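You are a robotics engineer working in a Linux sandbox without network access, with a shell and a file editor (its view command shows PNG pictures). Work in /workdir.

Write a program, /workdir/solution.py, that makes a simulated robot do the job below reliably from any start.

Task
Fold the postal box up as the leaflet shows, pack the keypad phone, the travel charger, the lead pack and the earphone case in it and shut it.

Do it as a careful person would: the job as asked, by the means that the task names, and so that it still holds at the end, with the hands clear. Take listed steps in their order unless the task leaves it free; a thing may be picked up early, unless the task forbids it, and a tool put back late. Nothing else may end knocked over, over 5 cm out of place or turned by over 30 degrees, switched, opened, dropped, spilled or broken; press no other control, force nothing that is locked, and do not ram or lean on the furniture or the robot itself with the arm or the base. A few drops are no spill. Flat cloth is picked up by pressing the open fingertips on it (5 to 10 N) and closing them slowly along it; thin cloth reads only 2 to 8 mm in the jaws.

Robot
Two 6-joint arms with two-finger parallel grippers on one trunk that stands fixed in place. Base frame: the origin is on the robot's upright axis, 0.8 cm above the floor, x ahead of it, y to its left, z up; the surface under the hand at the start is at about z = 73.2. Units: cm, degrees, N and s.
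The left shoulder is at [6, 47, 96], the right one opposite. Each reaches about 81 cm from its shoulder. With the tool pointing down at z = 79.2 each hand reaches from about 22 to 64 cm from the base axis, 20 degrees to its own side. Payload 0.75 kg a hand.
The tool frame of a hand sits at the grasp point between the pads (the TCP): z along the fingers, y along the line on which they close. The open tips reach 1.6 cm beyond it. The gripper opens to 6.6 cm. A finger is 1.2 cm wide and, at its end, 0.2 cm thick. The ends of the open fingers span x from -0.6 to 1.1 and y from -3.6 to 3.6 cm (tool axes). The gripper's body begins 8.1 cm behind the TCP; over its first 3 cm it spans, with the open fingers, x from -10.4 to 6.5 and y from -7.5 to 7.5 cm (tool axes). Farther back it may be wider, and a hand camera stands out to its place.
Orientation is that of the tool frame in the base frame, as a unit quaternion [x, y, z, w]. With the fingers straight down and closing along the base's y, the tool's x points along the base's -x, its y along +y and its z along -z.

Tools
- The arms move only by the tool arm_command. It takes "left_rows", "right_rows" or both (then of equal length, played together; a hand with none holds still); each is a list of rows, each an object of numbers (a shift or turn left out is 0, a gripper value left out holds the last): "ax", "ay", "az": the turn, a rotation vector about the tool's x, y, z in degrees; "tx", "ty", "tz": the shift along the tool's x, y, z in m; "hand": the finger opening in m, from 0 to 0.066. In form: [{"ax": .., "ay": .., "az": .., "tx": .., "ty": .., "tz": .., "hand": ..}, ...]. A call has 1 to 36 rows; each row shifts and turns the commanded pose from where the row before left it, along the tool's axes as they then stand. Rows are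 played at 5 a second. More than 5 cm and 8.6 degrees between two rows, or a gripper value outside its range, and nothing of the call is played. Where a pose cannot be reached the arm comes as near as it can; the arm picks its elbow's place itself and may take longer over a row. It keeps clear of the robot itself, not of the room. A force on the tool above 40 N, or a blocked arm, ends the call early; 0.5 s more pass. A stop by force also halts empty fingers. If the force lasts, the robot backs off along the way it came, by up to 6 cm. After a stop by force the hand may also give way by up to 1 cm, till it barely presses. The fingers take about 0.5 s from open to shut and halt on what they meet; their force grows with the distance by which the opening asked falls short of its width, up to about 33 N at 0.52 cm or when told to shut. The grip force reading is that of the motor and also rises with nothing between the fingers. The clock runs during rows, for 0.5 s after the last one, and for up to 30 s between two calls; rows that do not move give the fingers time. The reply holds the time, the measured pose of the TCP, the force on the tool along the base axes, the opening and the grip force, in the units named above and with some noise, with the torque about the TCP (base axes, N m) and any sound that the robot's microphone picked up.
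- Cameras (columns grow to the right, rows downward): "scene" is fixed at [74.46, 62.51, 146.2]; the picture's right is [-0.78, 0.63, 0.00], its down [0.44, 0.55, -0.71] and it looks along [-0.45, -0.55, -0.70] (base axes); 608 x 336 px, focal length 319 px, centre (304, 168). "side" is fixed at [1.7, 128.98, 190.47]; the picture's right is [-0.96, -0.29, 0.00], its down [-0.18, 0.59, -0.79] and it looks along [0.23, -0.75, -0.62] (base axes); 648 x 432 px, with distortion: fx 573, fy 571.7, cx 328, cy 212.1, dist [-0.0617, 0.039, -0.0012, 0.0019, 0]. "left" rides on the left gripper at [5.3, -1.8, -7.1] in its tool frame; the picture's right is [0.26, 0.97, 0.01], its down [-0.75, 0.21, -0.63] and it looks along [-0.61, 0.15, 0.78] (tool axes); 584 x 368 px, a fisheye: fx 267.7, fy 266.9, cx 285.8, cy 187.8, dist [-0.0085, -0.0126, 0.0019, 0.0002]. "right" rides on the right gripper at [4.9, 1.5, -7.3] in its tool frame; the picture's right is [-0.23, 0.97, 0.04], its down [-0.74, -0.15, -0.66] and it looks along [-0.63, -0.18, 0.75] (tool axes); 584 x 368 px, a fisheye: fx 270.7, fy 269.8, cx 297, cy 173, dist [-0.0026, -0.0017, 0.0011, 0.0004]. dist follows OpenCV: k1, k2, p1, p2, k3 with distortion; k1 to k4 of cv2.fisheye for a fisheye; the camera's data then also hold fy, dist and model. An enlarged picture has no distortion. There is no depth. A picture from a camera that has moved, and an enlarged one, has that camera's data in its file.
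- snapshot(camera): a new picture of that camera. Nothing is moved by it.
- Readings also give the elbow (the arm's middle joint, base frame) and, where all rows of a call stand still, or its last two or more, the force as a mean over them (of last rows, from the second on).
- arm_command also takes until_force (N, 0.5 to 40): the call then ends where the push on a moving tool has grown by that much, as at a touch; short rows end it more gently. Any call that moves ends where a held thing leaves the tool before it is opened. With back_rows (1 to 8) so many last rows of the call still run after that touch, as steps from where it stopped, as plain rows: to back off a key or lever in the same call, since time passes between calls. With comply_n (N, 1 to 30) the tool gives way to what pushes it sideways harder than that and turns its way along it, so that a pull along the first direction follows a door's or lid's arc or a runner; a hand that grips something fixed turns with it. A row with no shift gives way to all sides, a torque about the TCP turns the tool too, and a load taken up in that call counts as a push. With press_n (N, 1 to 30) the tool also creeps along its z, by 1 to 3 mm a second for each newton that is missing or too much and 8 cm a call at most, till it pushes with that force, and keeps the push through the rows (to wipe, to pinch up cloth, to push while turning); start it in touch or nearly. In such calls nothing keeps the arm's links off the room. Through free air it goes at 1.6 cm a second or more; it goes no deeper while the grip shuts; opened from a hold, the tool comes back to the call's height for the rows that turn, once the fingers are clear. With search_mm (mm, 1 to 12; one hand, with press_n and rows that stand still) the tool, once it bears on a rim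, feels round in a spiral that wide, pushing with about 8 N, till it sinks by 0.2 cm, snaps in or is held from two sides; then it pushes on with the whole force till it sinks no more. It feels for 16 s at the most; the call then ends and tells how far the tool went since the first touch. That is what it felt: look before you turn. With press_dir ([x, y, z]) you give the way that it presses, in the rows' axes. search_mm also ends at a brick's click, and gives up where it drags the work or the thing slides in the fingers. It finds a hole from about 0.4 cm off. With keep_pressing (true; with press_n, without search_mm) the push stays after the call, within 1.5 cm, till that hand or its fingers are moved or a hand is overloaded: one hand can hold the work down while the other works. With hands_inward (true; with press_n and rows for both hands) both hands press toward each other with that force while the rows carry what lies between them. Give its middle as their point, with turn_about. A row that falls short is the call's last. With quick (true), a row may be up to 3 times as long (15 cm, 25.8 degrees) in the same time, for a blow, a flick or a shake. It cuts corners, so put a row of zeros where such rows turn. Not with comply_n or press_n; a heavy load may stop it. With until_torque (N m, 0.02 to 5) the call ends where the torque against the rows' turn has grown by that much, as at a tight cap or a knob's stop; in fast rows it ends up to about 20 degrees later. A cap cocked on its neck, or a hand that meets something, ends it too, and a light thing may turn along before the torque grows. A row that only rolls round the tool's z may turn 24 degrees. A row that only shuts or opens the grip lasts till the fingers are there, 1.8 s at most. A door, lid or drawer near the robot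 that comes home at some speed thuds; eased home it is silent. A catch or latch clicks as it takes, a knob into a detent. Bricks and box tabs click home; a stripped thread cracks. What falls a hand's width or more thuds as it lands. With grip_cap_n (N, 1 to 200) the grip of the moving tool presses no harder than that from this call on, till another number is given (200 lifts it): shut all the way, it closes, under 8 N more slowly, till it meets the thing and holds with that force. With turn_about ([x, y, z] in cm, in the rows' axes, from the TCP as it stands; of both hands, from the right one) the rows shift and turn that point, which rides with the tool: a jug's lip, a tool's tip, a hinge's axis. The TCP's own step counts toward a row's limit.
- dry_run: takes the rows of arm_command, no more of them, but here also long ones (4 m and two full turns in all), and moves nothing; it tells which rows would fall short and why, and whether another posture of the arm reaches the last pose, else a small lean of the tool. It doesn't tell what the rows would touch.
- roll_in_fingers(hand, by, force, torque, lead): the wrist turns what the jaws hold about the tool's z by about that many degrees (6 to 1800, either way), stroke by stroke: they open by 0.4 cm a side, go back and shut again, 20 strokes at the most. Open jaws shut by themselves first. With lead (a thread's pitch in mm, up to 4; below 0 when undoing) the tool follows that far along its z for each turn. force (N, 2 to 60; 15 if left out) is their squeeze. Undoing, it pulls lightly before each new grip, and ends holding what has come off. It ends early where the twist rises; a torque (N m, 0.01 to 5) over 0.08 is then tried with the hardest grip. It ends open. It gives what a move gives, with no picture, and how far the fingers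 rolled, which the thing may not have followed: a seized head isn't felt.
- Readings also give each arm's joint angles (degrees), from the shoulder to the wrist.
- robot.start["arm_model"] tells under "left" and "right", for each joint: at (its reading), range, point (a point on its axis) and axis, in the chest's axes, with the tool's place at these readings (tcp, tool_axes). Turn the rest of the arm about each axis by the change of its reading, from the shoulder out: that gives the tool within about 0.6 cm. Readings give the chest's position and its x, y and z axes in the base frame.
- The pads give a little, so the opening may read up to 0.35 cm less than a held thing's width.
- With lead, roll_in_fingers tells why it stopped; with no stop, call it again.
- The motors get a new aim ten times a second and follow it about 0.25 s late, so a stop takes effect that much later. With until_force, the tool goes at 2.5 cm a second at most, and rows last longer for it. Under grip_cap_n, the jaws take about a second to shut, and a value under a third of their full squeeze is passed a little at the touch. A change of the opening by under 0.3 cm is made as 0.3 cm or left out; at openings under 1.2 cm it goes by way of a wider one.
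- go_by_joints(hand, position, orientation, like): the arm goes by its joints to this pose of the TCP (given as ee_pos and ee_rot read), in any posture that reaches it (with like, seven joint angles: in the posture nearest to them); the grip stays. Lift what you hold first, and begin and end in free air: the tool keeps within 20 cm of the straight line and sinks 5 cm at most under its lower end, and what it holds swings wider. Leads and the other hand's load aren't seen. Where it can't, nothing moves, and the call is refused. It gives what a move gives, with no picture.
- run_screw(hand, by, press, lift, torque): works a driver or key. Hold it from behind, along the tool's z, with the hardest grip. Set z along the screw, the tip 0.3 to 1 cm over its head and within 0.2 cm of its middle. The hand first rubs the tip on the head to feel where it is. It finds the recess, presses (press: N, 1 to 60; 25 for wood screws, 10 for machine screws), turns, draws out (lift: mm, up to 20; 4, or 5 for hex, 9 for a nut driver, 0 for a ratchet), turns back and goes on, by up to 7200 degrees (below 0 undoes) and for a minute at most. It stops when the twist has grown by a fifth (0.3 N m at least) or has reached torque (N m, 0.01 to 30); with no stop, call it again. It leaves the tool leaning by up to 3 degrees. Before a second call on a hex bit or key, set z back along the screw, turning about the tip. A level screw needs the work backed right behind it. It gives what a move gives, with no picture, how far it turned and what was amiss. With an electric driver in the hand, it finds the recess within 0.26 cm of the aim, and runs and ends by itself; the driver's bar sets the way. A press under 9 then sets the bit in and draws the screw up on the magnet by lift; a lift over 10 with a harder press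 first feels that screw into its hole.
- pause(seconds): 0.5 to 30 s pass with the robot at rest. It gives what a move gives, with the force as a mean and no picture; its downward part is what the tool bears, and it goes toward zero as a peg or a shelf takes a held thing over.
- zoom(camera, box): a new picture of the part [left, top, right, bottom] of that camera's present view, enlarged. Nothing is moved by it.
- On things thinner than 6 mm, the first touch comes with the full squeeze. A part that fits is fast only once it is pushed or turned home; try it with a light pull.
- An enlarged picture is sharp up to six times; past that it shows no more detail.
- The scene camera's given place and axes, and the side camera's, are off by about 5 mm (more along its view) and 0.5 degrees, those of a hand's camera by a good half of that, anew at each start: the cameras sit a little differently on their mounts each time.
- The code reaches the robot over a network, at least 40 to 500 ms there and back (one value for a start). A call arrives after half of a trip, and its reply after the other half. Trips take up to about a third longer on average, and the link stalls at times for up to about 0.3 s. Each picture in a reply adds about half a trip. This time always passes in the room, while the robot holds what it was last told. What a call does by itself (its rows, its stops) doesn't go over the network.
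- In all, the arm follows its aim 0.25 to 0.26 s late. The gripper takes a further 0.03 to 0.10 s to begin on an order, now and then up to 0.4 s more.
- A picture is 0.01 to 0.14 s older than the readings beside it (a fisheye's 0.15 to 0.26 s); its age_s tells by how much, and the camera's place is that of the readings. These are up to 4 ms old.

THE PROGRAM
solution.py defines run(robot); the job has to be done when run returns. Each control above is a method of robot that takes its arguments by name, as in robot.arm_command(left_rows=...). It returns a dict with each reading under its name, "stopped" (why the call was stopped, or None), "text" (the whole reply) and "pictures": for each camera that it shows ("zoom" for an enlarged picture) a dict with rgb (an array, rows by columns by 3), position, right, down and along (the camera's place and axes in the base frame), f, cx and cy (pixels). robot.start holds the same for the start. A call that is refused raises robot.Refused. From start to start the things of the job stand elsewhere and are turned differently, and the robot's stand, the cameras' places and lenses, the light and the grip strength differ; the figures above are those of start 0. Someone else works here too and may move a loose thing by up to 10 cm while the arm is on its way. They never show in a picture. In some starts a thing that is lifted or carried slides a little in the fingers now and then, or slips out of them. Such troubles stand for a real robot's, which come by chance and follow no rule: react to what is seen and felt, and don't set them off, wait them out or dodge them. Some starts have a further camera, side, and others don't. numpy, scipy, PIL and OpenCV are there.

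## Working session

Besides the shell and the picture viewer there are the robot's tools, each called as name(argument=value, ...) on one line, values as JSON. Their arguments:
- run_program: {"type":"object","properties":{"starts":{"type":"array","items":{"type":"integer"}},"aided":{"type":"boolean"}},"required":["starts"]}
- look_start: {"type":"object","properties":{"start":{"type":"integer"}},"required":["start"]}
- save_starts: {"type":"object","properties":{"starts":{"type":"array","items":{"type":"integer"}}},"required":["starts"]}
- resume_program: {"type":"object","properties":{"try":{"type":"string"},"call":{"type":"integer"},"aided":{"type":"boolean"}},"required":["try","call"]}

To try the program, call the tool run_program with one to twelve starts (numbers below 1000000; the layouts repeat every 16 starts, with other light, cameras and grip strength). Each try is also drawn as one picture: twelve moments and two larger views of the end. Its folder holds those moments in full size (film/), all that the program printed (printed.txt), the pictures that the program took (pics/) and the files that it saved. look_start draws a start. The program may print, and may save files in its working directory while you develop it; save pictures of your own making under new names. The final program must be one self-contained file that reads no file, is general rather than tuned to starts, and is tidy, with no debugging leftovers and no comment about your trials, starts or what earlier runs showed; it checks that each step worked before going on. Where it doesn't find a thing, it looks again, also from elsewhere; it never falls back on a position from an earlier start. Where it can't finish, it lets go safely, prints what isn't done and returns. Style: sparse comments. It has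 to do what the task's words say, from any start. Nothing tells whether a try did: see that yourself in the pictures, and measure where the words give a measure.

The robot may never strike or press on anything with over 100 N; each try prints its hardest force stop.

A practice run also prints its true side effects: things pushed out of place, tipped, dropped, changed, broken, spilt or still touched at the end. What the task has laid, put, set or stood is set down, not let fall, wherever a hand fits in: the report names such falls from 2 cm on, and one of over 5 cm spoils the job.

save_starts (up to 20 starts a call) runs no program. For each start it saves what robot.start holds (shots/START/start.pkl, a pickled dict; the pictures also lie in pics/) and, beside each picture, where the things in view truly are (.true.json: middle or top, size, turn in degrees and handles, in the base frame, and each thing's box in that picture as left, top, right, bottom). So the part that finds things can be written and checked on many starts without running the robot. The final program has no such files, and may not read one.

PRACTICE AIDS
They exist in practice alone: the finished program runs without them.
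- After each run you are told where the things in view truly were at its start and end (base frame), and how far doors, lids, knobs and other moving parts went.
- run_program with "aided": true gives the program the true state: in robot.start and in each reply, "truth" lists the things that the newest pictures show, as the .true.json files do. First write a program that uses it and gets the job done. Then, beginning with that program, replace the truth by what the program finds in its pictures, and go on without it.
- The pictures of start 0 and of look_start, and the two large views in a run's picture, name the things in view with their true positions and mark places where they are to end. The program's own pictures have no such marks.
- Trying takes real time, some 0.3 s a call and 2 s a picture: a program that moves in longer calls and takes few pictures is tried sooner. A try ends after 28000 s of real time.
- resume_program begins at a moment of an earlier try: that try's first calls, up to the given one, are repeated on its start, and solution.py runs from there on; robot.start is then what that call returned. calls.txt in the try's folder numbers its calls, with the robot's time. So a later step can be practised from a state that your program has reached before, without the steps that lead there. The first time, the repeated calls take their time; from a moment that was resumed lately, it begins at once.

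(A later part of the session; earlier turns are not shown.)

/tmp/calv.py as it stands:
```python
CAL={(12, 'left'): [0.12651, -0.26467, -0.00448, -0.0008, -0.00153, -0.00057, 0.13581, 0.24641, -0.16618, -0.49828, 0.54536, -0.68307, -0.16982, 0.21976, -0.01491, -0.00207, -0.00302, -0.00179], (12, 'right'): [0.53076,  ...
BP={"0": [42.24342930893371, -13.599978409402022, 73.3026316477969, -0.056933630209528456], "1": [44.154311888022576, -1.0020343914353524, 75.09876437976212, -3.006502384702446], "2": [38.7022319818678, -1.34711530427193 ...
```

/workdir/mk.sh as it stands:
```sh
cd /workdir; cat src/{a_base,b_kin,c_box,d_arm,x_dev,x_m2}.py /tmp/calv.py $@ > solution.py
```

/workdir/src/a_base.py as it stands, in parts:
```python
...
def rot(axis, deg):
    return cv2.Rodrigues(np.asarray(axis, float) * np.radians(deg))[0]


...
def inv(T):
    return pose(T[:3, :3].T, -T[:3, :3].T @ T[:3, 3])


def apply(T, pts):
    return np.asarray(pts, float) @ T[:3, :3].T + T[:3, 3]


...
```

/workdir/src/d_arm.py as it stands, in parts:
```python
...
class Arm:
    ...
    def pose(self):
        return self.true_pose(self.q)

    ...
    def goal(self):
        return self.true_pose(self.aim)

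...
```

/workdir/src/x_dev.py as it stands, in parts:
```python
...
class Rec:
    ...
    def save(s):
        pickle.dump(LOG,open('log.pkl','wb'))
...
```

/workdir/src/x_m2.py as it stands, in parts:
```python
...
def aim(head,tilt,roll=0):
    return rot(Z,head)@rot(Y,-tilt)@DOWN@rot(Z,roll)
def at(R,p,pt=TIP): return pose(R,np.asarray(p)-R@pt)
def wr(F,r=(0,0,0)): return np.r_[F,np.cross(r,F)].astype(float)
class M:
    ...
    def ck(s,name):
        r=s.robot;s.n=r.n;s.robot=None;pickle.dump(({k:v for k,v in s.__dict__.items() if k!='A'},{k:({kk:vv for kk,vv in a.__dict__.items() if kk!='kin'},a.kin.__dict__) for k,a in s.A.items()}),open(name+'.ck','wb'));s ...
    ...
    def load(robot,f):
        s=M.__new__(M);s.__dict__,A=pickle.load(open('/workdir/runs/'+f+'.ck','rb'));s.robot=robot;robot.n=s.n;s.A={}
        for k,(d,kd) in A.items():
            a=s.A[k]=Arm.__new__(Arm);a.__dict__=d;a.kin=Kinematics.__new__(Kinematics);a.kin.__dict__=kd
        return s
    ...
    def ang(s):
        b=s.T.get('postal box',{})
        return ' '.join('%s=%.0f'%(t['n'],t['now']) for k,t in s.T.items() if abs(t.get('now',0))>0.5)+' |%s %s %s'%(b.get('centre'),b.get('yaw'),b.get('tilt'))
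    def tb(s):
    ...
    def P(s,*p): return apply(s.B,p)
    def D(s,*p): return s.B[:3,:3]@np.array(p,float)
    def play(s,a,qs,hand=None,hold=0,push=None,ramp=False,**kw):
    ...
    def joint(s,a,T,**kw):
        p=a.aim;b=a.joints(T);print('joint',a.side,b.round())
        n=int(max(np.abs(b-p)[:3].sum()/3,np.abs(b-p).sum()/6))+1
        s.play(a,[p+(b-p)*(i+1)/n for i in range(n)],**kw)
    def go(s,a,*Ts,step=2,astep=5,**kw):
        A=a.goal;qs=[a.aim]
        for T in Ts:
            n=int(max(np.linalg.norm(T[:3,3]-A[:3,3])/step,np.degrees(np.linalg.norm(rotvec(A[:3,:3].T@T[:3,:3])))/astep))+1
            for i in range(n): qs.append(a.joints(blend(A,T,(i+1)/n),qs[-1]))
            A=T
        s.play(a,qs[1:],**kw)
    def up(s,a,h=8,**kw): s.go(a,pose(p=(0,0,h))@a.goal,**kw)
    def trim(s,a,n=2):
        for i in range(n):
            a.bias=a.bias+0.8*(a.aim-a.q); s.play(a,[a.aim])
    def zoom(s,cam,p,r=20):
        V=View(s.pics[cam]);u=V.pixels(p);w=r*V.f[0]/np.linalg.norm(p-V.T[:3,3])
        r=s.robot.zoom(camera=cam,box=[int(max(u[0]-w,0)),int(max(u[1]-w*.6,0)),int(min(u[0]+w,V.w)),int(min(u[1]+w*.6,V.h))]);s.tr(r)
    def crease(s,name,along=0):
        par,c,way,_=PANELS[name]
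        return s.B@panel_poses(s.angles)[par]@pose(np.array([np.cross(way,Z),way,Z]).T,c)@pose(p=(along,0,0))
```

run_program(starts=[12], aided=true)

```text
start 12: the program ran to its end; ended at 32 s after 20 calls; force stops 0; side effects: none; picture: runs/015_start12/film.png
truly, at the start (base frame, cm): postal box middle [42.2, -2.1, 73.6], turned -176.0 degrees; keypad phone middle [43.6, 25.2, 74.2], turned 86.0 degrees; postal box inside top [42.2, -2.2, 73.7], turned -176.0 degrees; travel charger middle [47.7, -45.6, 74.5], turned 55.0 degrees; lead pack middle [63.3, 21.8, 74.5], turned -115.0 degrees; earphone case middle [59.1, -34.2, 74.4], turned -70.0 degrees; postal box lid middle [43.5, -23.7, 73.6], turned to 0.0 degrees (shut 90.0, open 0.0); postal box right lid wing middle [31.0, -24.8, 73.6], turned to 0.0 degrees (shut 90.0, open 0.0); postal box back wall middle [42.9, -13.2, 73.6], turned to -0.0 degrees (shut 90.0, open 0.0); postal box lid flap middle [44.2, -33.9, 73.6], turned to 0.0 degrees (shut 90.0, open 0.0); postal box right back ear middle [29.3, -13.9, 73.6], turned to 0.0 degrees (shut 90.0, open 0.0); postal box left lid wing middle [56.1, -23.3, 73.6], turned to 0.0 degrees (shut 90.0, open 0.0); postal box left back ear middle [56.5, -12.3, 73.6], turned to 0.0 degrees (shut 90.0, open 0.0); postal box right side middle [28.6, -2.9, 73.6], turned to 0.0 degrees (shut 90.0, open 0.0); postal box right front ear middle [27.9, 8.3, 73.6], turned to -0.0 degrees (shut 90.0, open 0.0); postal box wall top middle [41.3, 11.8, 73.6], turned to -0.0 degrees (shut 90.0, open 0.0)
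truly, at the end (base frame, cm): postal box middle [42.4, -1.9, 73.6], turned -177.0 degrees; keypad phone middle [43.6, 25.2, 74.2], turned 86.0 degrees; postal box inside top [42.5, -2.1, 73.7], turned -177.0 degrees; travel charger middle [47.7, -45.6, 74.5], turned 55.0 degrees; lead pack middle [63.3, 21.8, 74.5], turned -115.0 degrees; earphone case middle [59.1, -34.2, 74.4], turned -70.0 degrees; postal box left front ear middle [55.4, 10.1, 73.6], turned to 0.0 degrees (shut 90.0, open 0.0); postal box left side middle [56.0, -1.2, 73.6], turned to 1.0 degrees (shut 90.0, open 0.0); postal box front wall middle [41.8, 9.2, 73.6], turned to 0.0 degrees (shut 90.0, open 0.0); postal box wall top middle [41.7, 12.0, 73.6], turned to -0.0 degrees (shut 90.0, open 0.0); postal box inner wall middle [41.5, 14.7, 73.6], turned to -0.0 degrees (shut 90.0, open 0.0); postal box left back ear middle [56.6, -12.2, 73.6], turned to 0.0 degrees (shut 90.0, open 0.0); postal box back wall middle [43.0, -13.0, 73.6], turned to -0.0 degrees (shut 90.0, open 0.0); postal box lid middle [43.6, -23.6, 73.6], turned to 0.0 degrees (shut 90.0, open 0.0); postal box right lid wing middle [31.1, -24.6, 73.6], turned to 0.0 degrees (shut 90.0, open 0.0); leaflet middle [77.2, -8.5, 86.7], turned -90.0 degrees
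truly, parts that move: postal box lid turns from 90 (shut) to 0 (open) degrees: 0 at the start, 0 to 0 on the way, 0 at the end; postal box right lid wing turns from 90 (shut) to 0 (open) degrees: 0 at the start, 0 to 0 on the way, 0 at the end; postal box back wall turns from 90 (shut) to 0 (open) degrees: -0 at the start, -0 to -0 on the way, -0 at the end; postal box lid flap turns from 90 (shut) to 0 (open) degrees: 0 at the start, 0 to 0 on the way, 0 at the end; postal box right back ear turns from 90 (shut) to 0 (open) degrees: 0 at the start, 0 to 0 on the way, 0 at the end; postal box left lid wing turns from 90 (shut) to 0 (open) degrees: 0 at the start, 0 to 0 on the way, 0 at the end; postal box left back ear turns from 90 (shut) to 0 (open) degrees: 0 at the start, 0 to 0 on the way, 0 at the end; postal box right side turns from 90 (shut) to 0 (open) degrees: 0 at the start, 0 to 0 on the way, 0 at the end
joint left [ 30.  57.  51.  40.  58. -71.]
 piv [-1.1318889   1.05560703] edge [5.46368525 0.61963616] 6.61 0.1  |[42.2, -2.1, 73.6] -176.0 0
 piv [-1.13994008  0.31687933] edge [ 5.42405594 -0.14061355] 6.58 0.0  |[42.2, -2.1, 73.6] -176.0 0
 piv [-1.07940207  0.098082  ] edge [ 5.46548708 -0.13453952] 6.55 0.0  |[42.2, -2.1, 73.6] -176.0 0
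CK a 7
 piv [-1.01075526  0.09027416] edge [ 4.95385087 -0.13143934] 5.97 3.8  |[42.3, -2.0, 73.6] -177.0 0
2 piv [-1.00548344  0.09677343] edge [4.79187685 0.63101242] 5.83 0.1 side-=1 |[42.2, -1.9, 73.6] -177.0 0
10 piv [-0.96228282  0.13579503] edge [4.37518924 1.33810887] 5.48 0.0 side-=1 |[42.3, -1.9, 73.6] -177.0 0
20 piv [-0.93619331  0.15780067] edge [3.88405567 2.06083354] 5.19 0.0 side-=1 |[42.3, -1.9, 73.6] -177.0 0
30 piv [-0.77293921  0.19208374] edge [3.39688182 2.69882804] 4.87 0.0 side-=1 |[42.4, -1.9, 73.6] -177.0 0
!! None ['left hand out of reach, approached as far as the arm can: row 3 (row 3: joint 6 at its end (1 is at the shoulder); short by 0.3 cm and 1.0 degrees)']
40 piv [-0.59988914  0.21742119] edge [3.0202661 2.8363458] 4.47 0.1 side-=1 |[42.4, -1.9, 73.6] -177.0 0
40 piv [-0.49548016  0.20674311] edge [2.62965773 2.46913074] 3.86 0.1 side-=1 |[42.4, -1.9, 73.6] -177.0 0
40 piv [-0.25372874  0.19906457] edge [2.08285068 1.86359871] 2.87 0.1 side-=1 |[42.4, -1.9, 73.6] -177.0 0
40 piv [-0.05981822  0.20523523] edge [1.46213601 1.27353179] 1.86 0.0 side-=1 |[42.5, -1.9, 73.6] -177.0 0
free piv [-2.08445732  8.84871831] edge [ 4.2479147  10.74183115] 6.61 0.0 side-=1 |[42.4, -1.9, 73.6] -177.0 0
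CK b 20
```

```bash
cd /workdir && cat > /tmp/e5.py <<'E'
def run(robot):
    robot=Rec(robot); m=M.load(robot,'015_start12/a')
    L,R=m.A['left'],m.A['right']
    C=m.crease('side-',-6.5)
    pitch=38
    def H(phi,op,u,z=.14):
        return C@at(rot(X,phi)@aim(0,pitch),(0,u,z),np.array([.78,-op/2,1.65]))
    def st(a,tag):
        T=inv(C)@a.pose
        print(tag,'piv',apply(T,(.78,-a.opening/2,1.65))[1:].round(2),'edge',apply(T,(.78,a.opening/2,1.65))[1:].round(2),a.opening,a.grip,m.ang())
    try:
        m.go(L,H(-4,5.9,-1.0,0.1),hand=5.9);st(L,'')
        T=L.goal
        m.play(L,[L.aim],push=wr((0,0,-16),T[:3,:3]@[.78,0,1.65]));st(L,'')
        m.play(L,[L.aim]*3,hand=0,grip_cap_n=10);st(L,'')
        for phi in (-2,0,2,4,6,9,12,16,20,25,30):
            op=L.opening
            T=H(phi,op,-1.0)
            m.go(L,T,astep=2,step=.3,push=wr((0,0,-16),T[:3,:3]@[.78,-op/2,1.65]));st(L,phi)
            if L.opening<2: break
        m.zoom('scene',m.P(-12,0,0),9)
        m.ck('b')
    finally:
        robot.save()
E
bash mk.sh /tmp/e5.py
```

```text
(no output)
```

resume_program(try="015_start12", call=7, aided=true)

```text
start 12: the program ran to its end; ended at 34 s after 10 calls; force stops 0; side effects: post box is still touched; picture: runs/016_start12/film.png
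truly, at the start (base frame, cm): postal box middle [42.2, -2.1, 73.6], turned -176.0 degrees; keypad phone middle [43.6, 25.2, 74.2], turned 86.0 degrees; postal box inside top [42.2, -2.2, 73.7], turned -176.0 degrees; travel charger middle [47.7, -45.6, 74.5], turned 55.0 degrees; lead pack middle [63.3, 21.8, 74.5], turned -115.0 degrees; earphone case middle [59.1, -34.2, 74.4], turned -70.0 degrees; postal box lid middle [43.5, -23.7, 73.6], turned to 0.0 degrees (shut 90.0, open 0.0); postal box right lid wing middle [31.0, -24.8, 73.6], turned to 0.0 degrees (shut 90.0, open 0.0); postal box back wall middle [42.9, -13.2, 73.6], turned to -0.0 degrees (shut 90.0, open 0.0); postal box lid flap middle [44.2, -33.9, 73.6], turned to 0.0 degrees (shut 90.0, open 0.0); postal box right back ear middle [29.3, -13.9, 73.6], turned to 0.0 degrees (shut 90.0, open 0.0); postal box left lid wing middle [56.1, -23.3, 73.6], turned to 0.0 degrees (shut 90.0, open 0.0); postal box left back ear middle [56.5, -12.3, 73.6], turned to 0.0 degrees (shut 90.0, open 0.0); postal box right side middle [28.6, -2.9, 73.6], turned to 0.0 degrees (shut 90.0, open 0.0); postal box right front ear middle [27.9, 8.3, 73.6], turned to -0.0 degrees (shut 90.0, open 0.0); postal box wall top middle [41.3, 11.8, 73.6], turned to -0.0 degrees (shut 90.0, open 0.0)
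truly, at the end (base frame, cm): postal box middle [42.4, -1.4, 73.6], turned -179.0 degrees; keypad phone middle [43.6, 25.2, 74.2], turned 86.0 degrees; postal box inside top [42.4, -1.5, 73.7], turned -179.0 degrees; travel charger middle [47.7, -45.6, 74.5], turned 55.0 degrees; lead pack middle [63.3, 21.8, 74.5], turned -115.0 degrees; earphone case middle [59.1, -34.2, 74.4], turned -70.0 degrees; postal box left front ear middle [55.9, 10.0, 73.6], turned to 0.0 degrees (shut 90.0, open 0.0); postal box left side middle [56.0, -1.2, 73.6], turned to 0.1 degrees (shut 90.0, open 0.0); postal box front wall middle [42.3, 9.8, 73.6], turned to 0.0 degrees (shut 90.0, open 0.0); postal box wall top middle [42.3, 12.6, 73.6], turned to -0.0 degrees (shut 90.0, open 0.0); postal box inner wall middle [42.2, 15.3, 73.6], turned to -0.0 degrees (shut 90.0, open 0.0); postal box left back ear middle [56.1, -12.3, 73.6], turned to 0.0 degrees (shut 90.0, open 0.0); postal box back wall middle [42.5, -12.5, 73.6], turned to 0.0 degrees (shut 90.0, open 0.0); postal box right front ear middle [28.7, 9.8, 73.6], turned to 0.0 degrees (shut 90.0, open 0.0); postal box right side middle [28.8, -1.5, 73.6], turned to 0.0 degrees (shut 90.0, open 0.0); postal box lid middle [42.6, -23.1, 73.6], turned to -0.0 degrees (shut 90.0, open 0.0)
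truly, parts that move: postal box lid turns from 90 (shut) to 0 (open) degrees: 0 at the start, 0 to 0 on the way, -0 at the end; postal box right lid wing turns from 90 (shut) to 0 (open) degrees: 0 at the start, 0 to 0 on the way, 0 at the end; postal box back wall turns from 90 (shut) to 0 (open) degrees: -0 at the start, -0 to -0 on the way, 0 at the end; postal box lid flap turns from 90 (shut) to 0 (open) degrees: 0 at the start, 0 to 0 on the way, 0 at the end; postal box right back ear turns from 90 (shut) to 0 (open) degrees: 0 at the start, 0 to 0 on the way, 0 at the end; postal box left lid wing turns from 90 (shut) to 0 (open) degrees: 0 at the start, 0 to 0 on the way, 0 at the end; postal box left back ear turns from 90 (shut) to 0 (open) degrees: 0 at the start, 0 to 0 on the way, 0 at the end; postal box right side turns from 90 (shut) to 0 (open) degrees: 0 at the start, 0 to 0 on the way, 0 at the end
 piv [-1.   0.1] edge [ 4.96 -0.12] 5.97 3.2  |[42.3, -2.0, 73.6] -177.0 0
 piv [-1.    0.06] edge [ 4.97 -0.01] 5.97 3.0 side-=2 |[42.2, -1.9, 73.6] -177.0 0
 piv [-0.98  0.06] edge [4.94 0.  ] 5.92 9.5 side-=2 |[42.2, -1.9, 73.6] -177.0 0
-2 piv [-0.99  0.07] edge [4.87 0.42] 5.89 7.9 side-=6 |[42.0, -1.5, 73.6] -179.0 0
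0 piv [-0.96  0.09] edge [4.85 0.65] 5.86 8.7 side-=9 |[41.9, -1.5, 73.6] -179.0 0
2 piv [-0.98  0.09] edge [4.78 0.81] 5.83 8.6 side-=11 |[41.9, -1.5, 73.6] -179.0 0
4 piv [-0.85  0.08] edge [3.42 0.74] 4.35 0.6  |[42.0, -1.4, 73.6] -179.0 0
6 piv [-0.59  0.11] edge [1.88 0.53] 2.52 0.8  |[42.1, -1.4, 73.6] -179.0 0
9 piv [-0.23  0.1 ] edge [-0.23  0.1 ] 0.0 25.6  |[42.4, -1.4, 73.6] -179.0 0
CK b 17
```

```bash
cd /workdir && sed -i "s/-16)/-22)/g; s/grip_cap_n=10/grip_cap_n=16/; s/(-2,0,2,4,6,9,12,16,20,25,30)/(0,3,6,9,12,16,20,25,30,34)/; s/a.grip,m.ang/a.grip,a.force,m.ang/" /tmp/e5.py && bash mk.sh /tmp/e5.py
```

```text
(no output)
```

resume_program(try="015_start12", call=7, aided=true)

```text
start 12: the program ran to its end; ended at 30 s after 6 calls; force stops 0; side effects: post box is still touched; picture: runs/017_start12/film.png
truly, at the start (base frame, cm): postal box middle [42.2, -2.1, 73.6], turned -176.0 degrees; keypad phone middle [43.6, 25.2, 74.2], turned 86.0 degrees; postal box inside top [42.2, -2.2, 73.7], turned -176.0 degrees; travel charger middle [47.7, -45.6, 74.5], turned 55.0 degrees; lead pack middle [63.3, 21.8, 74.5], turned -115.0 degrees; earphone case middle [59.1, -34.2, 74.4], turned -70.0 degrees; postal box lid middle [43.5, -23.7, 73.6], turned to 0.0 degrees (shut 90.0, open 0.0); postal box right lid wing middle [31.0, -24.8, 73.6], turned to 0.0 degrees (shut 90.0, open 0.0); postal box back wall middle [42.9, -13.2, 73.6], turned to -0.0 degrees (shut 90.0, open 0.0); postal box lid flap middle [44.2, -33.9, 73.6], turned to 0.0 degrees (shut 90.0, open 0.0); postal box right back ear middle [29.3, -13.9, 73.6], turned to 0.0 degrees (shut 90.0, open 0.0); postal box left lid wing middle [56.1,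 -23.3, 73.6], turned to 0.0 degrees (shut 90.0, open 0.0); postal box left back ear middle [56.5, -12.3, 73.6], turned to 0.0 degrees (shut 90.0, open 0.0); postal box right side middle [28.6, -2.9, 73.6], turned to 0.0 degrees (shut 90.0, open 0.0); postal box right front ear middle [27.9, 8.3, 73.6], turned to -0.0 degrees (shut 90.0, open 0.0); postal box wall top middle [41.3, 11.8, 73.6], turned to -0.0 degrees (shut 90.0, open 0.0)
truly, at the end (base frame, cm): postal box middle [42.9, -1.7, 73.6], turned -178.0 degrees; keypad phone middle [43.6, 25.2, 74.2], turned 86.0 degrees; postal box inside top [42.9, -1.9, 73.7], turned -178.0 degrees; travel charger middle [47.7, -45.6, 74.5], turned 55.0 degrees; lead pack middle [63.3, 21.8, 74.5], turned -115.0 degrees; earphone case middle [59.1, -34.2, 74.4], turned -70.0 degrees; postal box left front ear middle [56.1, 10.0, 73.6], turned to 0.0 degrees (shut 90.0, open 0.0); postal box left side middle [56.5, -1.2, 73.6], turned to 0.3 degrees (shut 90.0, open 0.0); postal box front wall middle [42.5, 9.4, 73.6], turned to 0.0 degrees (shut 90.0, open 0.0); postal box wall top middle [42.5, 12.2, 73.6], turned to -0.0 degrees (shut 90.0, open 0.0); postal box inner wall middle [42.4, 14.9, 73.6], turned to -0.0 degrees (shut 90.0, open 0.0); postal box left back ear middle [56.9, -12.3, 73.6], turned to 0.0 degrees (shut 90.0, open 0.0); postal box back wall middle [43.3, -12.8, 73.6], turned to 0.0 degrees (shut 90.0, open 0.0); postal box right front ear middle [28.9, 9.1, 73.6], turned to 0.1 degrees (shut 90.0, open 0.0); postal box right side middle [29.3, -2.1, 73.6], turned to 0.0 degrees (shut 90.0, open 0.0); postal box lid middle [43.6, -23.4, 73.6], turned to -0.0 degrees (shut 90.0, open 0.0)
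truly, parts that move: postal box lid turns from 90 (shut) to 0 (open) degrees: 0 at the start, 0 to 0 on the way, -0 at the end; postal box right lid wing turns from 90 (shut) to 0 (open) degrees: 0 at the start, 0 to 0 on the way, 0 at the end; postal box back wall turns from 90 (shut) to 0 (open) degrees: -0 at the start, -0 to -0 on the way, 0 at the end; postal box lid flap turns from 90 (shut) to 0 (open) degrees: 0 at the start, 0 to 0 on the way, 0 at the end; postal box right back ear turns from 90 (shut) to 0 (open) degrees: 0 at the start, 0 to 0 on the way, 0 at the end; postal box left lid wing turns from 90 (shut) to 0 (open) degrees: 0 at the start, 0 to 0 on the way, 0 at the end; postal box left back ear turns from 90 (shut) to 0 (open) degrees: 0 at the start, 0 to 0 on the way, 0 at the end; postal box right side turns from 90 (shut) to 0 (open) degrees: 0 at the start, 0 to 0 on the way, 0 at the end
 piv [-1.   0.1] edge [ 4.96 -0.12] 5.97 3.2 [ 12.5 -11.1   5.1]  |[42.3, -2.0, 73.6] -177.0 0
 piv [-1.    0.05] edge [4.93 0.15] 5.94 2.8 [ 1.  -8.2 30.7] side-=2 |[42.2, -1.8, 73.6] -177.0 0
 piv [-1.    0.04] edge [4.9  0.16] 5.92 15.0 [ 2.76 -8.43 30.4 ] side-=2 |[42.2, -1.8, 73.6] -177.0 0
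0 piv [-0.61  0.04] edge [2.35 0.37] 3.02 4.0 [-9.   1.8 33.6]  |[42.4, -1.7, 73.6] -177.0 0
3 piv [0.08 0.09] edge [0.08 0.09] 0.0 6.5 [  9.2 -10.8  19.6]  |[42.9, -1.7, 73.6] -178.0 0
CK b 13
```

```bash
cd /workdir && cat > /tmp/lib1.py <<'E'
class Fold:
    def __init__(s,m,a,name,along,pitch,flip=1):
        s.m,s.a,s.name,s.along,s.pitch,s.f=m,a,name,along,pitch,flip;s.C=m.crease(name,along)
        s.x=.78 if pitch*flip>0 else -.22
    def upd(s): s.m.tb();s.C=s.m.crease(s.name,s.along)
    def tip(s,op,k=-1): return np.array([s.x,k*s.f*op/2,1.65])
    def H(s,phi,op,u,z=.14,k=-1):
        return s.C@at(rot(X,phi)@aim(0,s.pitch,90-90*s.f),(0,u,z),s.tip(op,k))
    def st(s,tag=''):
        a=s.a;s.m.tb();T=inv(s.m.crease(s.name,s.along))@a.pose
        print(tag,'piv',apply(T,s.tip(a.opening))[1:].round(2),'edge',apply(T,s.tip(a.opening,1))[1:].round(2),a.opening,a.grip,s.m.ang())
E
cat > /tmp/e6.py <<'E'
def run(robot):
    robot=Rec(robot); m=M(robot)
    L,R=m.A['left'],m.A['right']
    for a in (L,R): a.errors=np.array(CAL[12,a.side])
    b=BP['12'];m.B=pose(rot(Z,np.degrees(b[3])),b[:3])
    try:
        m.zoom('scene',m.P(10,-5,0),12)
        m.joint(L,at(aim(-70,0,0),[28,20,92]),hand=6.6)
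        Rr=aim(50,20,0)
        m.joint(R,at(Rr,m.P(0,7,8)),hand=6.6);m.go(R,at(Rr,m.P(0,7,1.5)));m.trim(R,1)
        m.go(R,at(Rr,m.P(0,7,0.2)),step=.3)
        m.play(R,[R.aim],push=(0,0,-4))
        m.go(R,at(Rr,m.P(2.2,7,0.2)),step=.3,push=m.D(1.8,0,-4));m.play(R,[R.q],push=(0,0,0));m.up(R);m.tb();print(m.ang())
        m.joint(R,at(aim(50,0,0),[35,-30,90]))
        m.ck('a')
        F=Fold(m,L,'side+',2,-15,-1);H=F.H
        m.joint(L,H(-14,6.6,-.9,7));m.go(L,H(-14,6.6,-.9,2.6));m.trim(L,1)
        m.go(L,H(-14,6.6,-.9,0),step=.4);F.st()
        m.play(L,[L.aim],push=wr((0,0,-8),L.goal[:3,:3]@F.tip(6.6)));F.st()
        for phi,op in ((-12,5.7),(-5,5.4),(0,5.0),(5,4.5),(10,4),(15,3.3),(20,2.5),(25,1.7),(30,1.0)):
            T=H(phi,op,-.5)
            m.go(L,T,hand=op,astep=3,step=.3,push=wr((0,0,-8),T[:3,:3]@F.tip(op)));F.st(phi)
        m.zoom('scene',m.P(10,-5,0),12)
        m.go(L,H(10,6.6,-2,1),hand=6.6,push=(0,0,0));F.st('free')
        m.ck('b')
    finally:
        robot.save()
E
bash mk.sh /tmp/lib1.py /tmp/e6.py
```

```text
(no output)
```

run_program(starts=[12], aided=true)

```text
start 12: the program ran to its end; ended at 46 s after 27 calls; force stops 0; side effects: none; picture: runs/018_start12/film.png
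truly, at the start (base frame, cm): postal box middle [42.2, -2.1, 73.6], turned -176.0 degrees; keypad phone middle [43.6, 25.2, 74.2], turned 86.0 degrees; postal box inside top [42.2, -2.2, 73.7], turned -176.0 degrees; travel charger middle [47.7, -45.6, 74.5], turned 55.0 degrees; lead pack middle [63.3, 21.8, 74.5], turned -115.0 degrees; earphone case middle [59.1, -34.2, 74.4], turned -70.0 degrees; postal box lid middle [43.5, -23.7, 73.6], turned to 0.0 degrees (shut 90.0, open 0.0); postal box right lid wing middle [31.0, -24.8, 73.6], turned to 0.0 degrees (shut 90.0, open 0.0); postal box back wall middle [42.9, -13.2, 73.6], turned to -0.0 degrees (shut 90.0, open 0.0); postal box lid flap middle [44.2, -33.9, 73.6], turned to 0.0 degrees (shut 90.0, open 0.0); postal box right back ear middle [29.3, -13.9, 73.6], turned to 0.0 degrees (shut 90.0, open 0.0); postal box left lid wing middle [56.1, -23.3, 73.6], turned to 0.0 degrees (shut 90.0, open 0.0); postal box left back ear middle [56.5, -12.3, 73.6], turned to 0.0 degrees (shut 90.0, open 0.0); postal box right side middle [28.6, -2.9, 73.6], turned to 0.0 degrees (shut 90.0, open 0.0); postal box right front ear middle [27.9, 8.3, 73.6], turned to -0.0 degrees (shut 90.0, open 0.0); postal box wall top middle [41.3, 11.8, 73.6], turned to -0.0 degrees (shut 90.0, open 0.0)
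truly, at the end (base frame, cm): postal box middle [40.4, -2.3, 73.6], turned -176.0 degrees; keypad phone middle [43.6, 25.2, 74.2], turned 86.0 degrees; postal box inside top [40.4, -2.5, 73.7], turned -176.0 degrees; travel charger middle [47.7, -45.6, 74.5], turned 55.0 degrees; lead pack middle [63.3, 21.8, 74.5], turned -115.0 degrees; earphone case middle [59.1, -34.2, 74.4], turned -70.0 degrees; postal box right side middle [26.8, -3.2, 73.6], turned to 0.0 degrees (shut 90.0, open 0.0); postal box right front ear middle [26.1, 8.0, 73.6], turned to 0.0 degrees (shut 90.0, open 0.0); postal box right back ear middle [27.5, -14.2, 73.6], turned to 0.0 degrees (shut 90.0, open 0.0); postal box front wall middle [39.7, 8.8, 73.6], turned to 0.0 degrees (shut 90.0, open 0.0); postal box back wall middle [41.1, -13.4, 73.6], turned to 0.0 degrees (shut 90.0, open 0.0); postal box wall top middle [39.5, 11.6, 73.6], turned to -0.0 degrees (shut 90.0, open 0.0); postal box right lid wing middle [29.2, -25.1, 73.6], turned to 0.0 degrees (shut 90.0, open 0.0); postal box lid middle [41.8, -24.0, 73.6], turned to -0.0 degrees (shut 90.0, open 0.0); postal box lid flap middle [42.4, -34.1, 73.6], turned to 0.0 degrees (shut 90.0, open 0.0); postal box inner wall middle [39.4, 14.3, 73.6], turned to -0.0 degrees (shut 90.0, open 0.0)
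truly, parts that move: postal box lid turns from 90 (shut) to 0 (open) degrees: 0 at the start, 0 to 0 on the way, -0 at the end; postal box right lid wing turns from 90 (shut) to 0 (open) degrees: 0 at the start, 0 to 0 on the way, 0 at the end; postal box back wall turns from 90 (shut) to 0 (open) degrees: -0 at the start, -0 to -0 on the way, 0 at the end; postal box lid flap turns from 90 (shut) to 0 (open) degrees: 0 at the start, 0 to 0 on the way, 0 at the end; postal box right back ear turns from 90 (shut) to 0 (open) degrees: 0 at the start, 0 to 0 on the way, 0 at the end; postal box left lid wing turns from 90 (shut) to 0 (open) degrees: 0 at the start, 0 to 0 on the way, 0 at the end; postal box left back ear turns from 90 (shut) to 0 (open) degrees: 0 at the start, 0 to 0 on the way, 0 at the end; postal box right side turns from 90 (shut) to 0 (open) degrees: 0 at the start, 0 to 0 on the way, 0 at the end
joint left [ 51.   3. 111.   1.  66. -19.]
joint right [46. 31. 93.  3. 35. -6.]
 |[40.4, -2.3, 73.6] -176.0 0
joint right [ 31.   2. 116.   0.  61. -19.]
CK a 11
joint left [ 70.  34.  92. -14.  37.  -7.]
!! None ["left hand out of reach, approached as far as the arm can: row 3 (row 3: the arm would meet the robot's body; short by 1.2 cm and 0.0 degrees)"]
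!! None ["left hand out of reach, approached as far as the arm can: row 1 (row 1: the arm would meet the robot's body; short by 1.0 cm and 0.0 degrees)"]
!! None ["left hand out of reach, approached as far as the arm can: row 1 (row 1: the arm would meet the robot's body; short by 0.3 cm and 0.0 degrees)"]
 piv [-1.    3.86] edge [5.41 2.23] 6.61 0.0  |[40.4, -2.3, 73.6] -176.0 0
!! None ["left hand out of reach, approached as far as the arm can: row 1 (row 1: the arm would meet the robot's body; short by 1.0 cm and 2.0 degrees)"]
 piv [-1.    3.86] edge [5.41 2.23] 6.61 0.0  |[40.4, -2.3, 73.6] -176.0 0
-12 piv [-0.63  3.71] edge [4.94 2.47] 5.71 0.1  |[40.4, -2.3, 73.6] -176.0 0
-5 piv [-0.73  3.99] edge [4.63 3.4 ] 5.39 0.0  |[40.4, -2.3, 73.6] -176.0 0
0 piv [-0.85  3.95] edge [4.14 3.79] 4.99 0.1  |[40.4, -2.3, 73.6] -176.0 0
5 piv [-1.1   3.97] edge [3.38 4.18] 4.49 0.0  |[40.4, -2.3, 73.6] -176.0 0
10 piv [-1.31  3.92] edge [2.66 4.41] 4.0 0.0  |[40.4, -2.3, 73.6] -176.0 0
15 piv [-1.48  3.78] edge [1.76 4.42] 3.31 0.0  |[40.4, -2.3, 73.6] -176.0 0
20 piv [-1.74  3.65] edge [0.65 4.32] 2.49 0.0  |[40.4, -2.3, 73.6] -176.0 0
25 piv [-1.84  3.47] edge [-0.23  4.05] 1.71 0.1  |[40.4, -2.3, 73.6] -176.0 0
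30 piv [-1.94  3.2 ] edge [-1.04  3.62] 0.99 0.0  |[40.4, -2.3, 73.6] -176.0 0
free piv [-2.69  5.85] edge [3.86 6.7 ] 6.61 0.0  |[40.4, -2.3, 73.6] -176.0 0
CK b 27
```

```bash
cd /workdir && cat > /tmp/e7.py <<'E'
def run(robot):
    robot=Rec(robot); m=M.load(robot,'018_start12/a')
    L,R=m.A['left'],m.A['right']
    try:
        F=Fold(m,L,'side+',2,-8,-1);H=F.H
        m.joint(L,H(-5,6.6,-1.2,7));m.go(L,H(-5,6.6,-1.2,1.6));m.trim(L,1)
        m.go(L,H(-6,6.6,-1.2,0),step=.4);F.st()
        m.play(L,[L.aim],push=wr((0,0,-8),L.goal[:3,:3]@F.tip(3)));F.st()
        for phi,op in ((-6,5.6),(-3,5.3),(0,5.0),(5,4.5),(10,4),(15,3.3),(20,2.5),(25,1.7),(30,1.0)):
            T=H(phi,op,-.5 if op<5.1 else 4.8-op)
            m.go(L,T,hand=op,astep=3,step=.3,push=wr((0,0,-8),T[:3,:3]@F.tip(op)));F.st(phi)
        m.zoom('scene',m.P(10,-5,0),12)
        m.go(L,H(10,6.6,-2,1),hand=6.6,push=(0,0,0));F.st('free');m.up(L)
        m.ck('b')
        F=Fold(m,L,'front ear+',-13,0,1);H=F.H
        m.joint(L,H(-4,6.6,-.4,7));m.go(L,H(-4,6.6,-.4,1.4));m.trim(L,2)
        m.go(L,H(-4,6.6,-.4,0),step=.4);F.st()
        m.play(L,[L.aim],push=wr((0,0,-8),L.goal[:3,:3]@F.tip(0)));F.st()
        for phi,op in ((-4,6.1),(2,6.1),(8,5.75),(15,5.4),(22,5),(30,4.5),(30,3.3),(30,2.5)):
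            T=H(phi,op,-.3)
            m.go(L,T,hand=op,astep=3,step=.3);F.st(phi)
        m.zoom('scene',m.P(10,-5,0),12)
        m.go(L,H(10,6.6,-2,1),hand=6.6,push=(0,0,0));F.st('free');m.up(L)
        m.ck('c')
    finally:
        robot.save()
E
bash mk.sh /tmp/lib1.py /tmp/e7.py
```

```text
(no output)
```

resume_program(try="018_start12", call=11, aided=true)

```text
start 12: the program ran to its end; ended at 74 s after 34 calls; force stops 0; side effects: none; picture: runs/019_start12/film.png
truly, at the start (base frame, cm): postal box middle [42.2, -2.1, 73.6], turned -176.0 degrees; keypad phone middle [43.6, 25.2, 74.2], turned 86.0 degrees; postal box inside top [42.2, -2.2, 73.7], turned -176.0 degrees; travel charger middle [47.7, -45.6, 74.5], turned 55.0 degrees; lead pack middle [63.3, 21.8, 74.5], turned -115.0 degrees; earphone case middle [59.1, -34.2, 74.4], turned -70.0 degrees; postal box lid middle [43.5, -23.7, 73.6], turned to 0.0 degrees (shut 90.0, open 0.0); postal box right lid wing middle [31.0, -24.8, 73.6], turned to 0.0 degrees (shut 90.0, open 0.0); postal box back wall middle [42.9, -13.2, 73.6], turned to -0.0 degrees (shut 90.0, open 0.0); postal box lid flap middle [44.2, -33.9, 73.6], turned to 0.0 degrees (shut 90.0, open 0.0); postal box right back ear middle [29.3, -13.9, 73.6], turned to 0.0 degrees (shut 90.0, open 0.0); postal box left lid wing middle [56.1, -23.3, 73.6], turned to 0.0 degrees (shut 90.0, open 0.0); postal box left back ear middle [56.5, -12.3, 73.6], turned to 0.0 degrees (shut 90.0, open 0.0); postal box right side middle [28.6, -2.9, 73.6], turned to 0.0 degrees (shut 90.0, open 0.0); postal box right front ear middle [27.9, 8.3, 73.6], turned to -0.0 degrees (shut 90.0, open 0.0); postal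 box wall top middle [41.3, 11.8, 73.6], turned to -0.0 degrees (shut 90.0, open 0.0)
truly, at the end (base frame, cm): postal box middle [44.5, -5.0, 73.6], turned -178.0 degrees; keypad phone middle [43.6, 25.2, 74.2], turned 86.0 degrees; postal box inside top [44.5, -5.2, 73.7], turned -178.0 degrees; travel charger middle [47.7, -45.6, 74.5], turned 55.0 degrees; lead pack middle [63.3, 21.8, 74.5], turned -115.0 degrees; earphone case middle [59.8, -35.1, 74.4], turned -66.0 degrees; postal box right front ear middle [30.6, 5.8, 73.6], turned to 0.0 degrees (shut 90.0, open 0.0); postal box right side middle [30.9, -5.4, 73.6], turned to -0.0 degrees (shut 90.0, open 0.0); postal box front wall middle [44.2, 6.1, 73.6], turned to 0.0 degrees (shut 90.0, open 0.0); postal box wall top middle [44.1, 8.9, 73.6], turned to -0.0 degrees (shut 90.0, open 0.0); postal box inner wall middle [44.1, 11.6, 73.6], turned to -0.0 degrees (shut 90.0, open 0.0); postal box right lid wing middle [32.5, -27.4, 73.6], turned to 0.0 degrees (shut 90.0, open 0.0); postal box lid middle [45.1, -26.8, 73.6], turned to 0.0 degrees (shut 90.0, open 0.0); postal box lid flap middle [45.4, -36.9, 73.6], turned to 0.0 degrees (shut 90.0, open 0.0); postal box right back ear middle [31.2, -16.5, 73.6], turned to 0.4 degrees (shut 90.0, open 0.0); postal box back wall middle [44.8, -16.2, 73.6], turned to -0.0 degrees (shut 90.0, open 0.0)
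truly, parts that move: postal box lid turns from 90 (shut) to 0 (open) degrees: 0 at the start, 0 to 0 on the way, 0 at the end; postal box right lid wing turns from 90 (shut) to 0 (open) degrees: 0 at the start, 0 to 0 on the way, 0 at the end; postal box back wall turns from 90 (shut) to 0 (open) degrees: -0 at the start, -0 to -0 on the way, -0 at the end; postal box lid flap turns from 90 (shut) to 0 (open) degrees: 0 at the start, 0 to 0 on the way, 0 at the end; postal box right back ear turns from 90 (shut) to 0 (open) degrees: 0 at the start, 0 to 0.4 on the way, 0.4 at the end; postal box left lid wing turns from 90 (shut) to 0 (open) degrees: 0 at the start, 0 to 0 on the way, 0 at the end; postal box left back ear turns from 90 (shut) to 0 (open) degrees: 0 at the start, 0 to 0 on the way, 0 at the end; postal box right side turns from 90 (shut) to 0 (open) degrees: 0 at the start, 0 to 14.1 on the way, -0 at the end
joint left [ 67.  38.  80.  -2.  52. -17.]
 piv [-1.39  0.08] edge [ 5.19 -0.6 ] 6.61 0.0  |[40.4, -2.3, 73.6] -176.0 0
 piv [-1.39  0.05] edge [ 5.19 -0.62] 6.61 0.0  |[40.4, -2.3, 73.6] -176.0 0
-6 piv [-0.83  0.04] edge [ 4.86 -0.48] 5.71 3.3 side+=1 |[40.4, -2.3, 73.6] -176.0 0
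-3 piv [-0.49  0.08] edge [ 4.88 -0.18] 5.37 1.3 side+=2 |[40.4, -2.3, 73.6] -176.0 0
0 piv [-0.27  0.08] edge [4.83 0.11] 5.1 4.8 side+=5 |[40.4, -2.3, 73.6] -176.0 0
5 piv [0.17 0.06] edge [4.85 0.47] 4.7 6.2 side+=9 |[40.6, -2.3, 73.6] -177.0 0
10 piv [0.2 0.1] edge [4.74 0.9 ] 4.61 19.1 side+=14 |[40.6, -2.3, 73.6] -177.0 0
15 piv [1.23 0.09] edge [4.32 0.89] 3.19 0.1  |[41.2, -2.5, 73.6] -177.0 0
20 piv [1.26 0.1 ] edge [3.48 0.87] 2.35 0.0  |[41.1, -2.5, 73.6] -177.0 0
25 piv [1.26 0.1 ] edge [2.64 0.7 ] 1.51 0.1  |[41.1, -2.5, 73.6] -177.0 0
30 piv [1.32 0.1 ] edge [2.01 0.47] 0.78 0.0  |[41.1, -2.5, 73.6] -177.0 0
free piv [1.54 0.57] edge [8.   1.75] 6.58 0.1  |[43.7, -3.0, 73.6] -180.0 0
CK b 28
joint left [56. 29. 96.  3. 51. 56.]
 piv [-0.06  0.15] edge [ 6.54 -0.23] 6.61 0.4  |[43.7, -3.0, 73.6] -180.0 0
 piv [-0.06  0.14] edge [ 6.54 -0.24] 6.61 0.6  |[43.7, -3.0, 73.6] -180.0 0
-4 piv [0.38 0.07] edge [ 6.53 -0.22] 6.15 1.9  |[43.7, -3.0, 73.6] -180.0 0
2 piv [0.42 0.05] edge [6.44 0.31] 6.03 0.1  |[43.9, -3.1, 73.6] -180.0 0
8 piv [0.41 0.06] edge [5.97 0.9 ] 5.63 0.1  |[43.9, -3.1, 73.6] -180.0 0
15 piv [0.4  0.09] edge [5.41 1.47] 5.19 0.0  |[43.9, -3.1, 73.6] -180.0 0
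22 piv [0.43 0.1 ] edge [4.96 1.96] 4.9 0.0  |[44.0, -3.2, 73.6] -180.0 0
30 piv [0.41 0.13] edge [4.15 2.29] 4.32 0.0  |[44.0, -3.2, 73.6] -180.0 0
30 piv [0.58 0.13] edge [3.31 1.72] 3.16 0.0  |[44.1, -3.4, 73.6] -180.0 0
30 piv [0.64 0.12] edge [2.68 1.3 ] 2.35 0.1  |[44.1, -3.4, 73.6] -180.0 0
free piv [0.58 0.77] edge [7.02 1.96] 6.55 0.1  |[44.5, -5.0, 73.6] -178.0 0
CK c 45
```

```bash
cd /workdir && cat > /tmp/e8.py <<'E'
def run(robot):
    robot=Rec(robot); m=M.load(robot,'019_start12/c')
    L,R=m.A['left'],m.A['right']
    try:
        m.tb()
        F=Fold(m,L,'front ear+',-13,0,1);H=F.H
        m.joint(L,H(-3.5,6.6,-.45,7));m.go(L,H(-3.5,6.6,-.45,1.0));m.trim(L,2);F.st()
        m.go(L,H(-3.5,6.6,-.45,0.1),step=.3);F.st()
        m.play(L,[L.aim],push=wr((0,0,-12),L.goal[:3,:3]@F.tip(6.6)));F.st()
        m.play(L,[L.aim],hand=0,grip_cap_n=5,hold=3);F.st()
        for phi in (0,4,8,12,18,25,32,40,48):
            op=L.opening
            if op<2: break
            T=H(phi,op,-.45)
            m.go(L,T,astep=2,step=.3,push=wr((0,0,-12),T[:3,:3]@F.tip(op)));F.st(phi)
        m.zoom('scene',m.P(10,-5,0),12)
        m.ck('d')
        m.play(L,[L.q],push=(0,0,0));m.up(L,1);m.play(L,[L.aim],hand=6.6);m.up(L);F.st('free')
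        m.ck('e')
    finally:
        robot.save()
E
bash mk.sh /tmp/lib1.py /tmp/e8.py
```

```text
(no output)
```

resume_program(try="019_start12", call=45, aided=true)

```text
start 12: the program crashed; ended at 100 s after 18 calls; force stops 0; side effects: post box right front ear is still touched; picture: runs/020_start12/film.png
truly, at the start (base frame, cm): postal box middle [42.2, -2.1, 73.6], turned -176.0 degrees; keypad phone middle [43.6, 25.2, 74.2], turned 86.0 degrees; postal box inside top [42.2, -2.2, 73.7], turned -176.0 degrees; travel charger middle [47.7, -45.6, 74.5], turned 55.0 degrees; lead pack middle [63.3, 21.8, 74.5], turned -115.0 degrees; earphone case middle [59.1, -34.2, 74.4], turned -70.0 degrees; postal box lid middle [43.5, -23.7, 73.6], turned to 0.0 degrees (shut 90.0, open 0.0); postal box right lid wing middle [31.0, -24.8, 73.6], turned to 0.0 degrees (shut 90.0, open 0.0); postal box back wall middle [42.9, -13.2, 73.6], turned to -0.0 degrees (shut 90.0, open 0.0); postal box lid flap middle [44.2, -33.9, 73.6], turned to 0.0 degrees (shut 90.0, open 0.0); postal box right back ear middle [29.3, -13.9, 73.6], turned to 0.0 degrees (shut 90.0, open 0.0); postal box left lid wing middle [56.1, -23.3, 73.6], turned to 0.0 degrees (shut 90.0, open 0.0); postal box left back ear middle [56.5, -12.3, 73.6], turned to 0.0 degrees (shut 90.0, open 0.0); postal box right side middle [28.6, -2.9, 73.6], turned to 0.0 degrees (shut 90.0, open 0.0); postal box right front ear middle [27.9, 8.3, 73.6], turned to -0.0 degrees (shut 90.0, open 0.0); postal box wall top middle [41.3, 11.8, 73.6], turned to -0.0 degrees (shut 90.0, open 0.0)
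truly, at the end (base frame, cm): postal box middle [42.9, -3.8, 73.6], turned 180.0 degrees; keypad phone middle [43.6, 25.2, 74.2], turned 86.0 degrees; postal box inside top [42.9, -4.0, 73.7], turned 180.0 degrees; travel charger middle [47.7, -45.6, 74.5], turned 55.0 degrees; lead pack middle [63.3, 21.8, 74.5], turned -115.0 degrees; earphone case middle [59.9, -35.4, 74.4], turned -67.0 degrees; postal box right front ear middle [29.3, 6.7, 75.5], turned to 41.6 degrees (shut 90.0, open 0.0); postal box right side middle [29.3, -3.8, 73.6], turned to -0.0 degrees (shut 90.0, open 0.0); postal box front wall middle [43.0, 7.3, 73.6], turned to 0.0 degrees (shut 90.0, open 0.0); postal box wall top middle [43.0, 10.1, 73.6], turned to -0.0 degrees (shut 90.0, open 0.0); postal box inner wall middle [43.0, 12.8, 73.6], turned to -0.0 degrees (shut 90.0, open 0.0); postal box right lid wing middle [30.2, -25.8, 73.6], turned to 0.0 degrees (shut 90.0, open 0.0); postal box lid middle [42.8, -25.6, 73.6], turned to 0.0 degrees (shut 90.0, open 0.0); postal box lid flap middle [42.7, -35.7, 73.6], turned to 0.0 degrees (shut 90.0, open 0.0); postal box right back ear middle [29.2, -14.8, 73.6], turned to 0.4 degrees (shut 90.0, open 0.0); postal box back wall middle [42.8, -15.0, 73.6], turned to -0.1 degrees (shut 90.0, open 0.0)
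truly, parts that move: postal box lid turns from 90 (shut) to 0 (open) degrees: 0 at the start, 0 to 0.1 on the way, 0 at the end; postal box right lid wing turns from 90 (shut) to 0 (open) degrees: 0 at the start, 0 to 0 on the way, 0 at the end; postal box back wall turns from 90 (shut) to 0 (open) degrees: -0 at the start, -0.1 to -0 on the way, -0.1 at the end; postal box lid flap turns from 90 (shut) to 0 (open) degrees: 0 at the start, 0 to 0 on the way, 0 at the end; postal box right back ear turns from 90 (shut) to 0 (open) degrees: 0 at the start, 0 to 0.4 on the way, 0.4 at the end; postal box left lid wing turns from 90 (shut) to 0 (open) degrees: 0 at the start, 0 to 0 on the way, 0 at the end; postal box left back ear turns from 90 (shut) to 0 (open) degrees: 0 at the start, 0 to 0 on the way, 0 at the end; postal box right side turns from 90 (shut) to 0 (open) degrees: 0 at the start, -0.1 to 14.1 on the way, -0 at the end
joint left [58. 33. 89.  3. 54. 59.]
 piv [-0.39  0.87] edge [6.15 0.47] 6.55 0.1  |[44.5, -5.0, 73.6] -178.0 0
 piv [-0.39  0.2 ] edge [ 6.14 -0.2 ] 6.55 0.1  |[44.5, -5.0, 73.6] -178.0 0
 piv [-0.34  0.15] edge [ 6.15 -0.21] 6.5 0.0  |[44.5, -5.0, 73.6] -178.0 0
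 piv [0.06 0.05] edge [ 5.77 -0.21] 5.71 6.7  |[44.5, -4.8, 73.6] -179.0 0
0 piv [0.04 0.05] edge [5.75 0.19] 5.71 6.3 front ear+=4 |[44.5, -4.8, 73.6] -178.0 0
4 piv [0.03 0.03] edge [5.72 0.54] 5.71 6.5 front ear+=7 |[44.6, -4.7, 73.6] -178.0 0
8 piv [0.02 0.06] edge [5.66 0.95] 5.71 6.7 front ear+=11 |[44.5, -4.9, 73.6] -179.0 0
12 piv [-0.01  0.07] edge [5.56 1.34] 5.71 7.2 front ear+=15 |[44.5, -4.9, 73.6] -179.0 0
18 piv [0.01 0.08] edge [5.43 1.89] 5.71 7.0 front ear+=21 |[44.6, -5.0, 73.6] -179.0 0
25 piv [-0.05  0.11] edge [5.13 2.5 ] 5.71 6.9 front ear+=27 |[44.7, -5.1, 73.6] -178.0 0
32 piv [-0.07  0.11] edge [4.81 3.07] 5.71 6.9 front ear+=34 |[44.7, -5.3, 73.6] -178.0 0
40 piv [-0.03  0.13] edge [4.8  3.18] 5.71 7.0 front ear+=35 |[44.7, -5.4, 73.6] -179.0 0
48 piv [-0.01  0.22] edge [4.36 3.79] 5.65 4.6 front ear+=42 |[42.9, -3.8, 73.6] 180.0 0
CK d 62
Traceback (most recent call last):
  File "solution.py", line 439, in run
    m.play(L,[L.q],push=(0,0,0));m.up(L,1);m.play(L,[L.aim],hand=6.6);m.up(L);F.st('free')
    ~~~~~~^^^^^^^^^^^^^^^^^^^^^^
  File "solution.py", line 383, in play
    s.r=s.robot.arm_command(**{a.side+'_rows':rows[i:i+36]},**kw)
        ~~~~~~~~~~~~~~~~~~~^^^^^^^^^^^^^^^^^^^^^^^^^^^^^^^^^^^^^^
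  File "solution.py", line 324, in f
    r=getattr(s.r,name)(**kw)
Refused: row 1 steps farther than a row can; nothing moved
```

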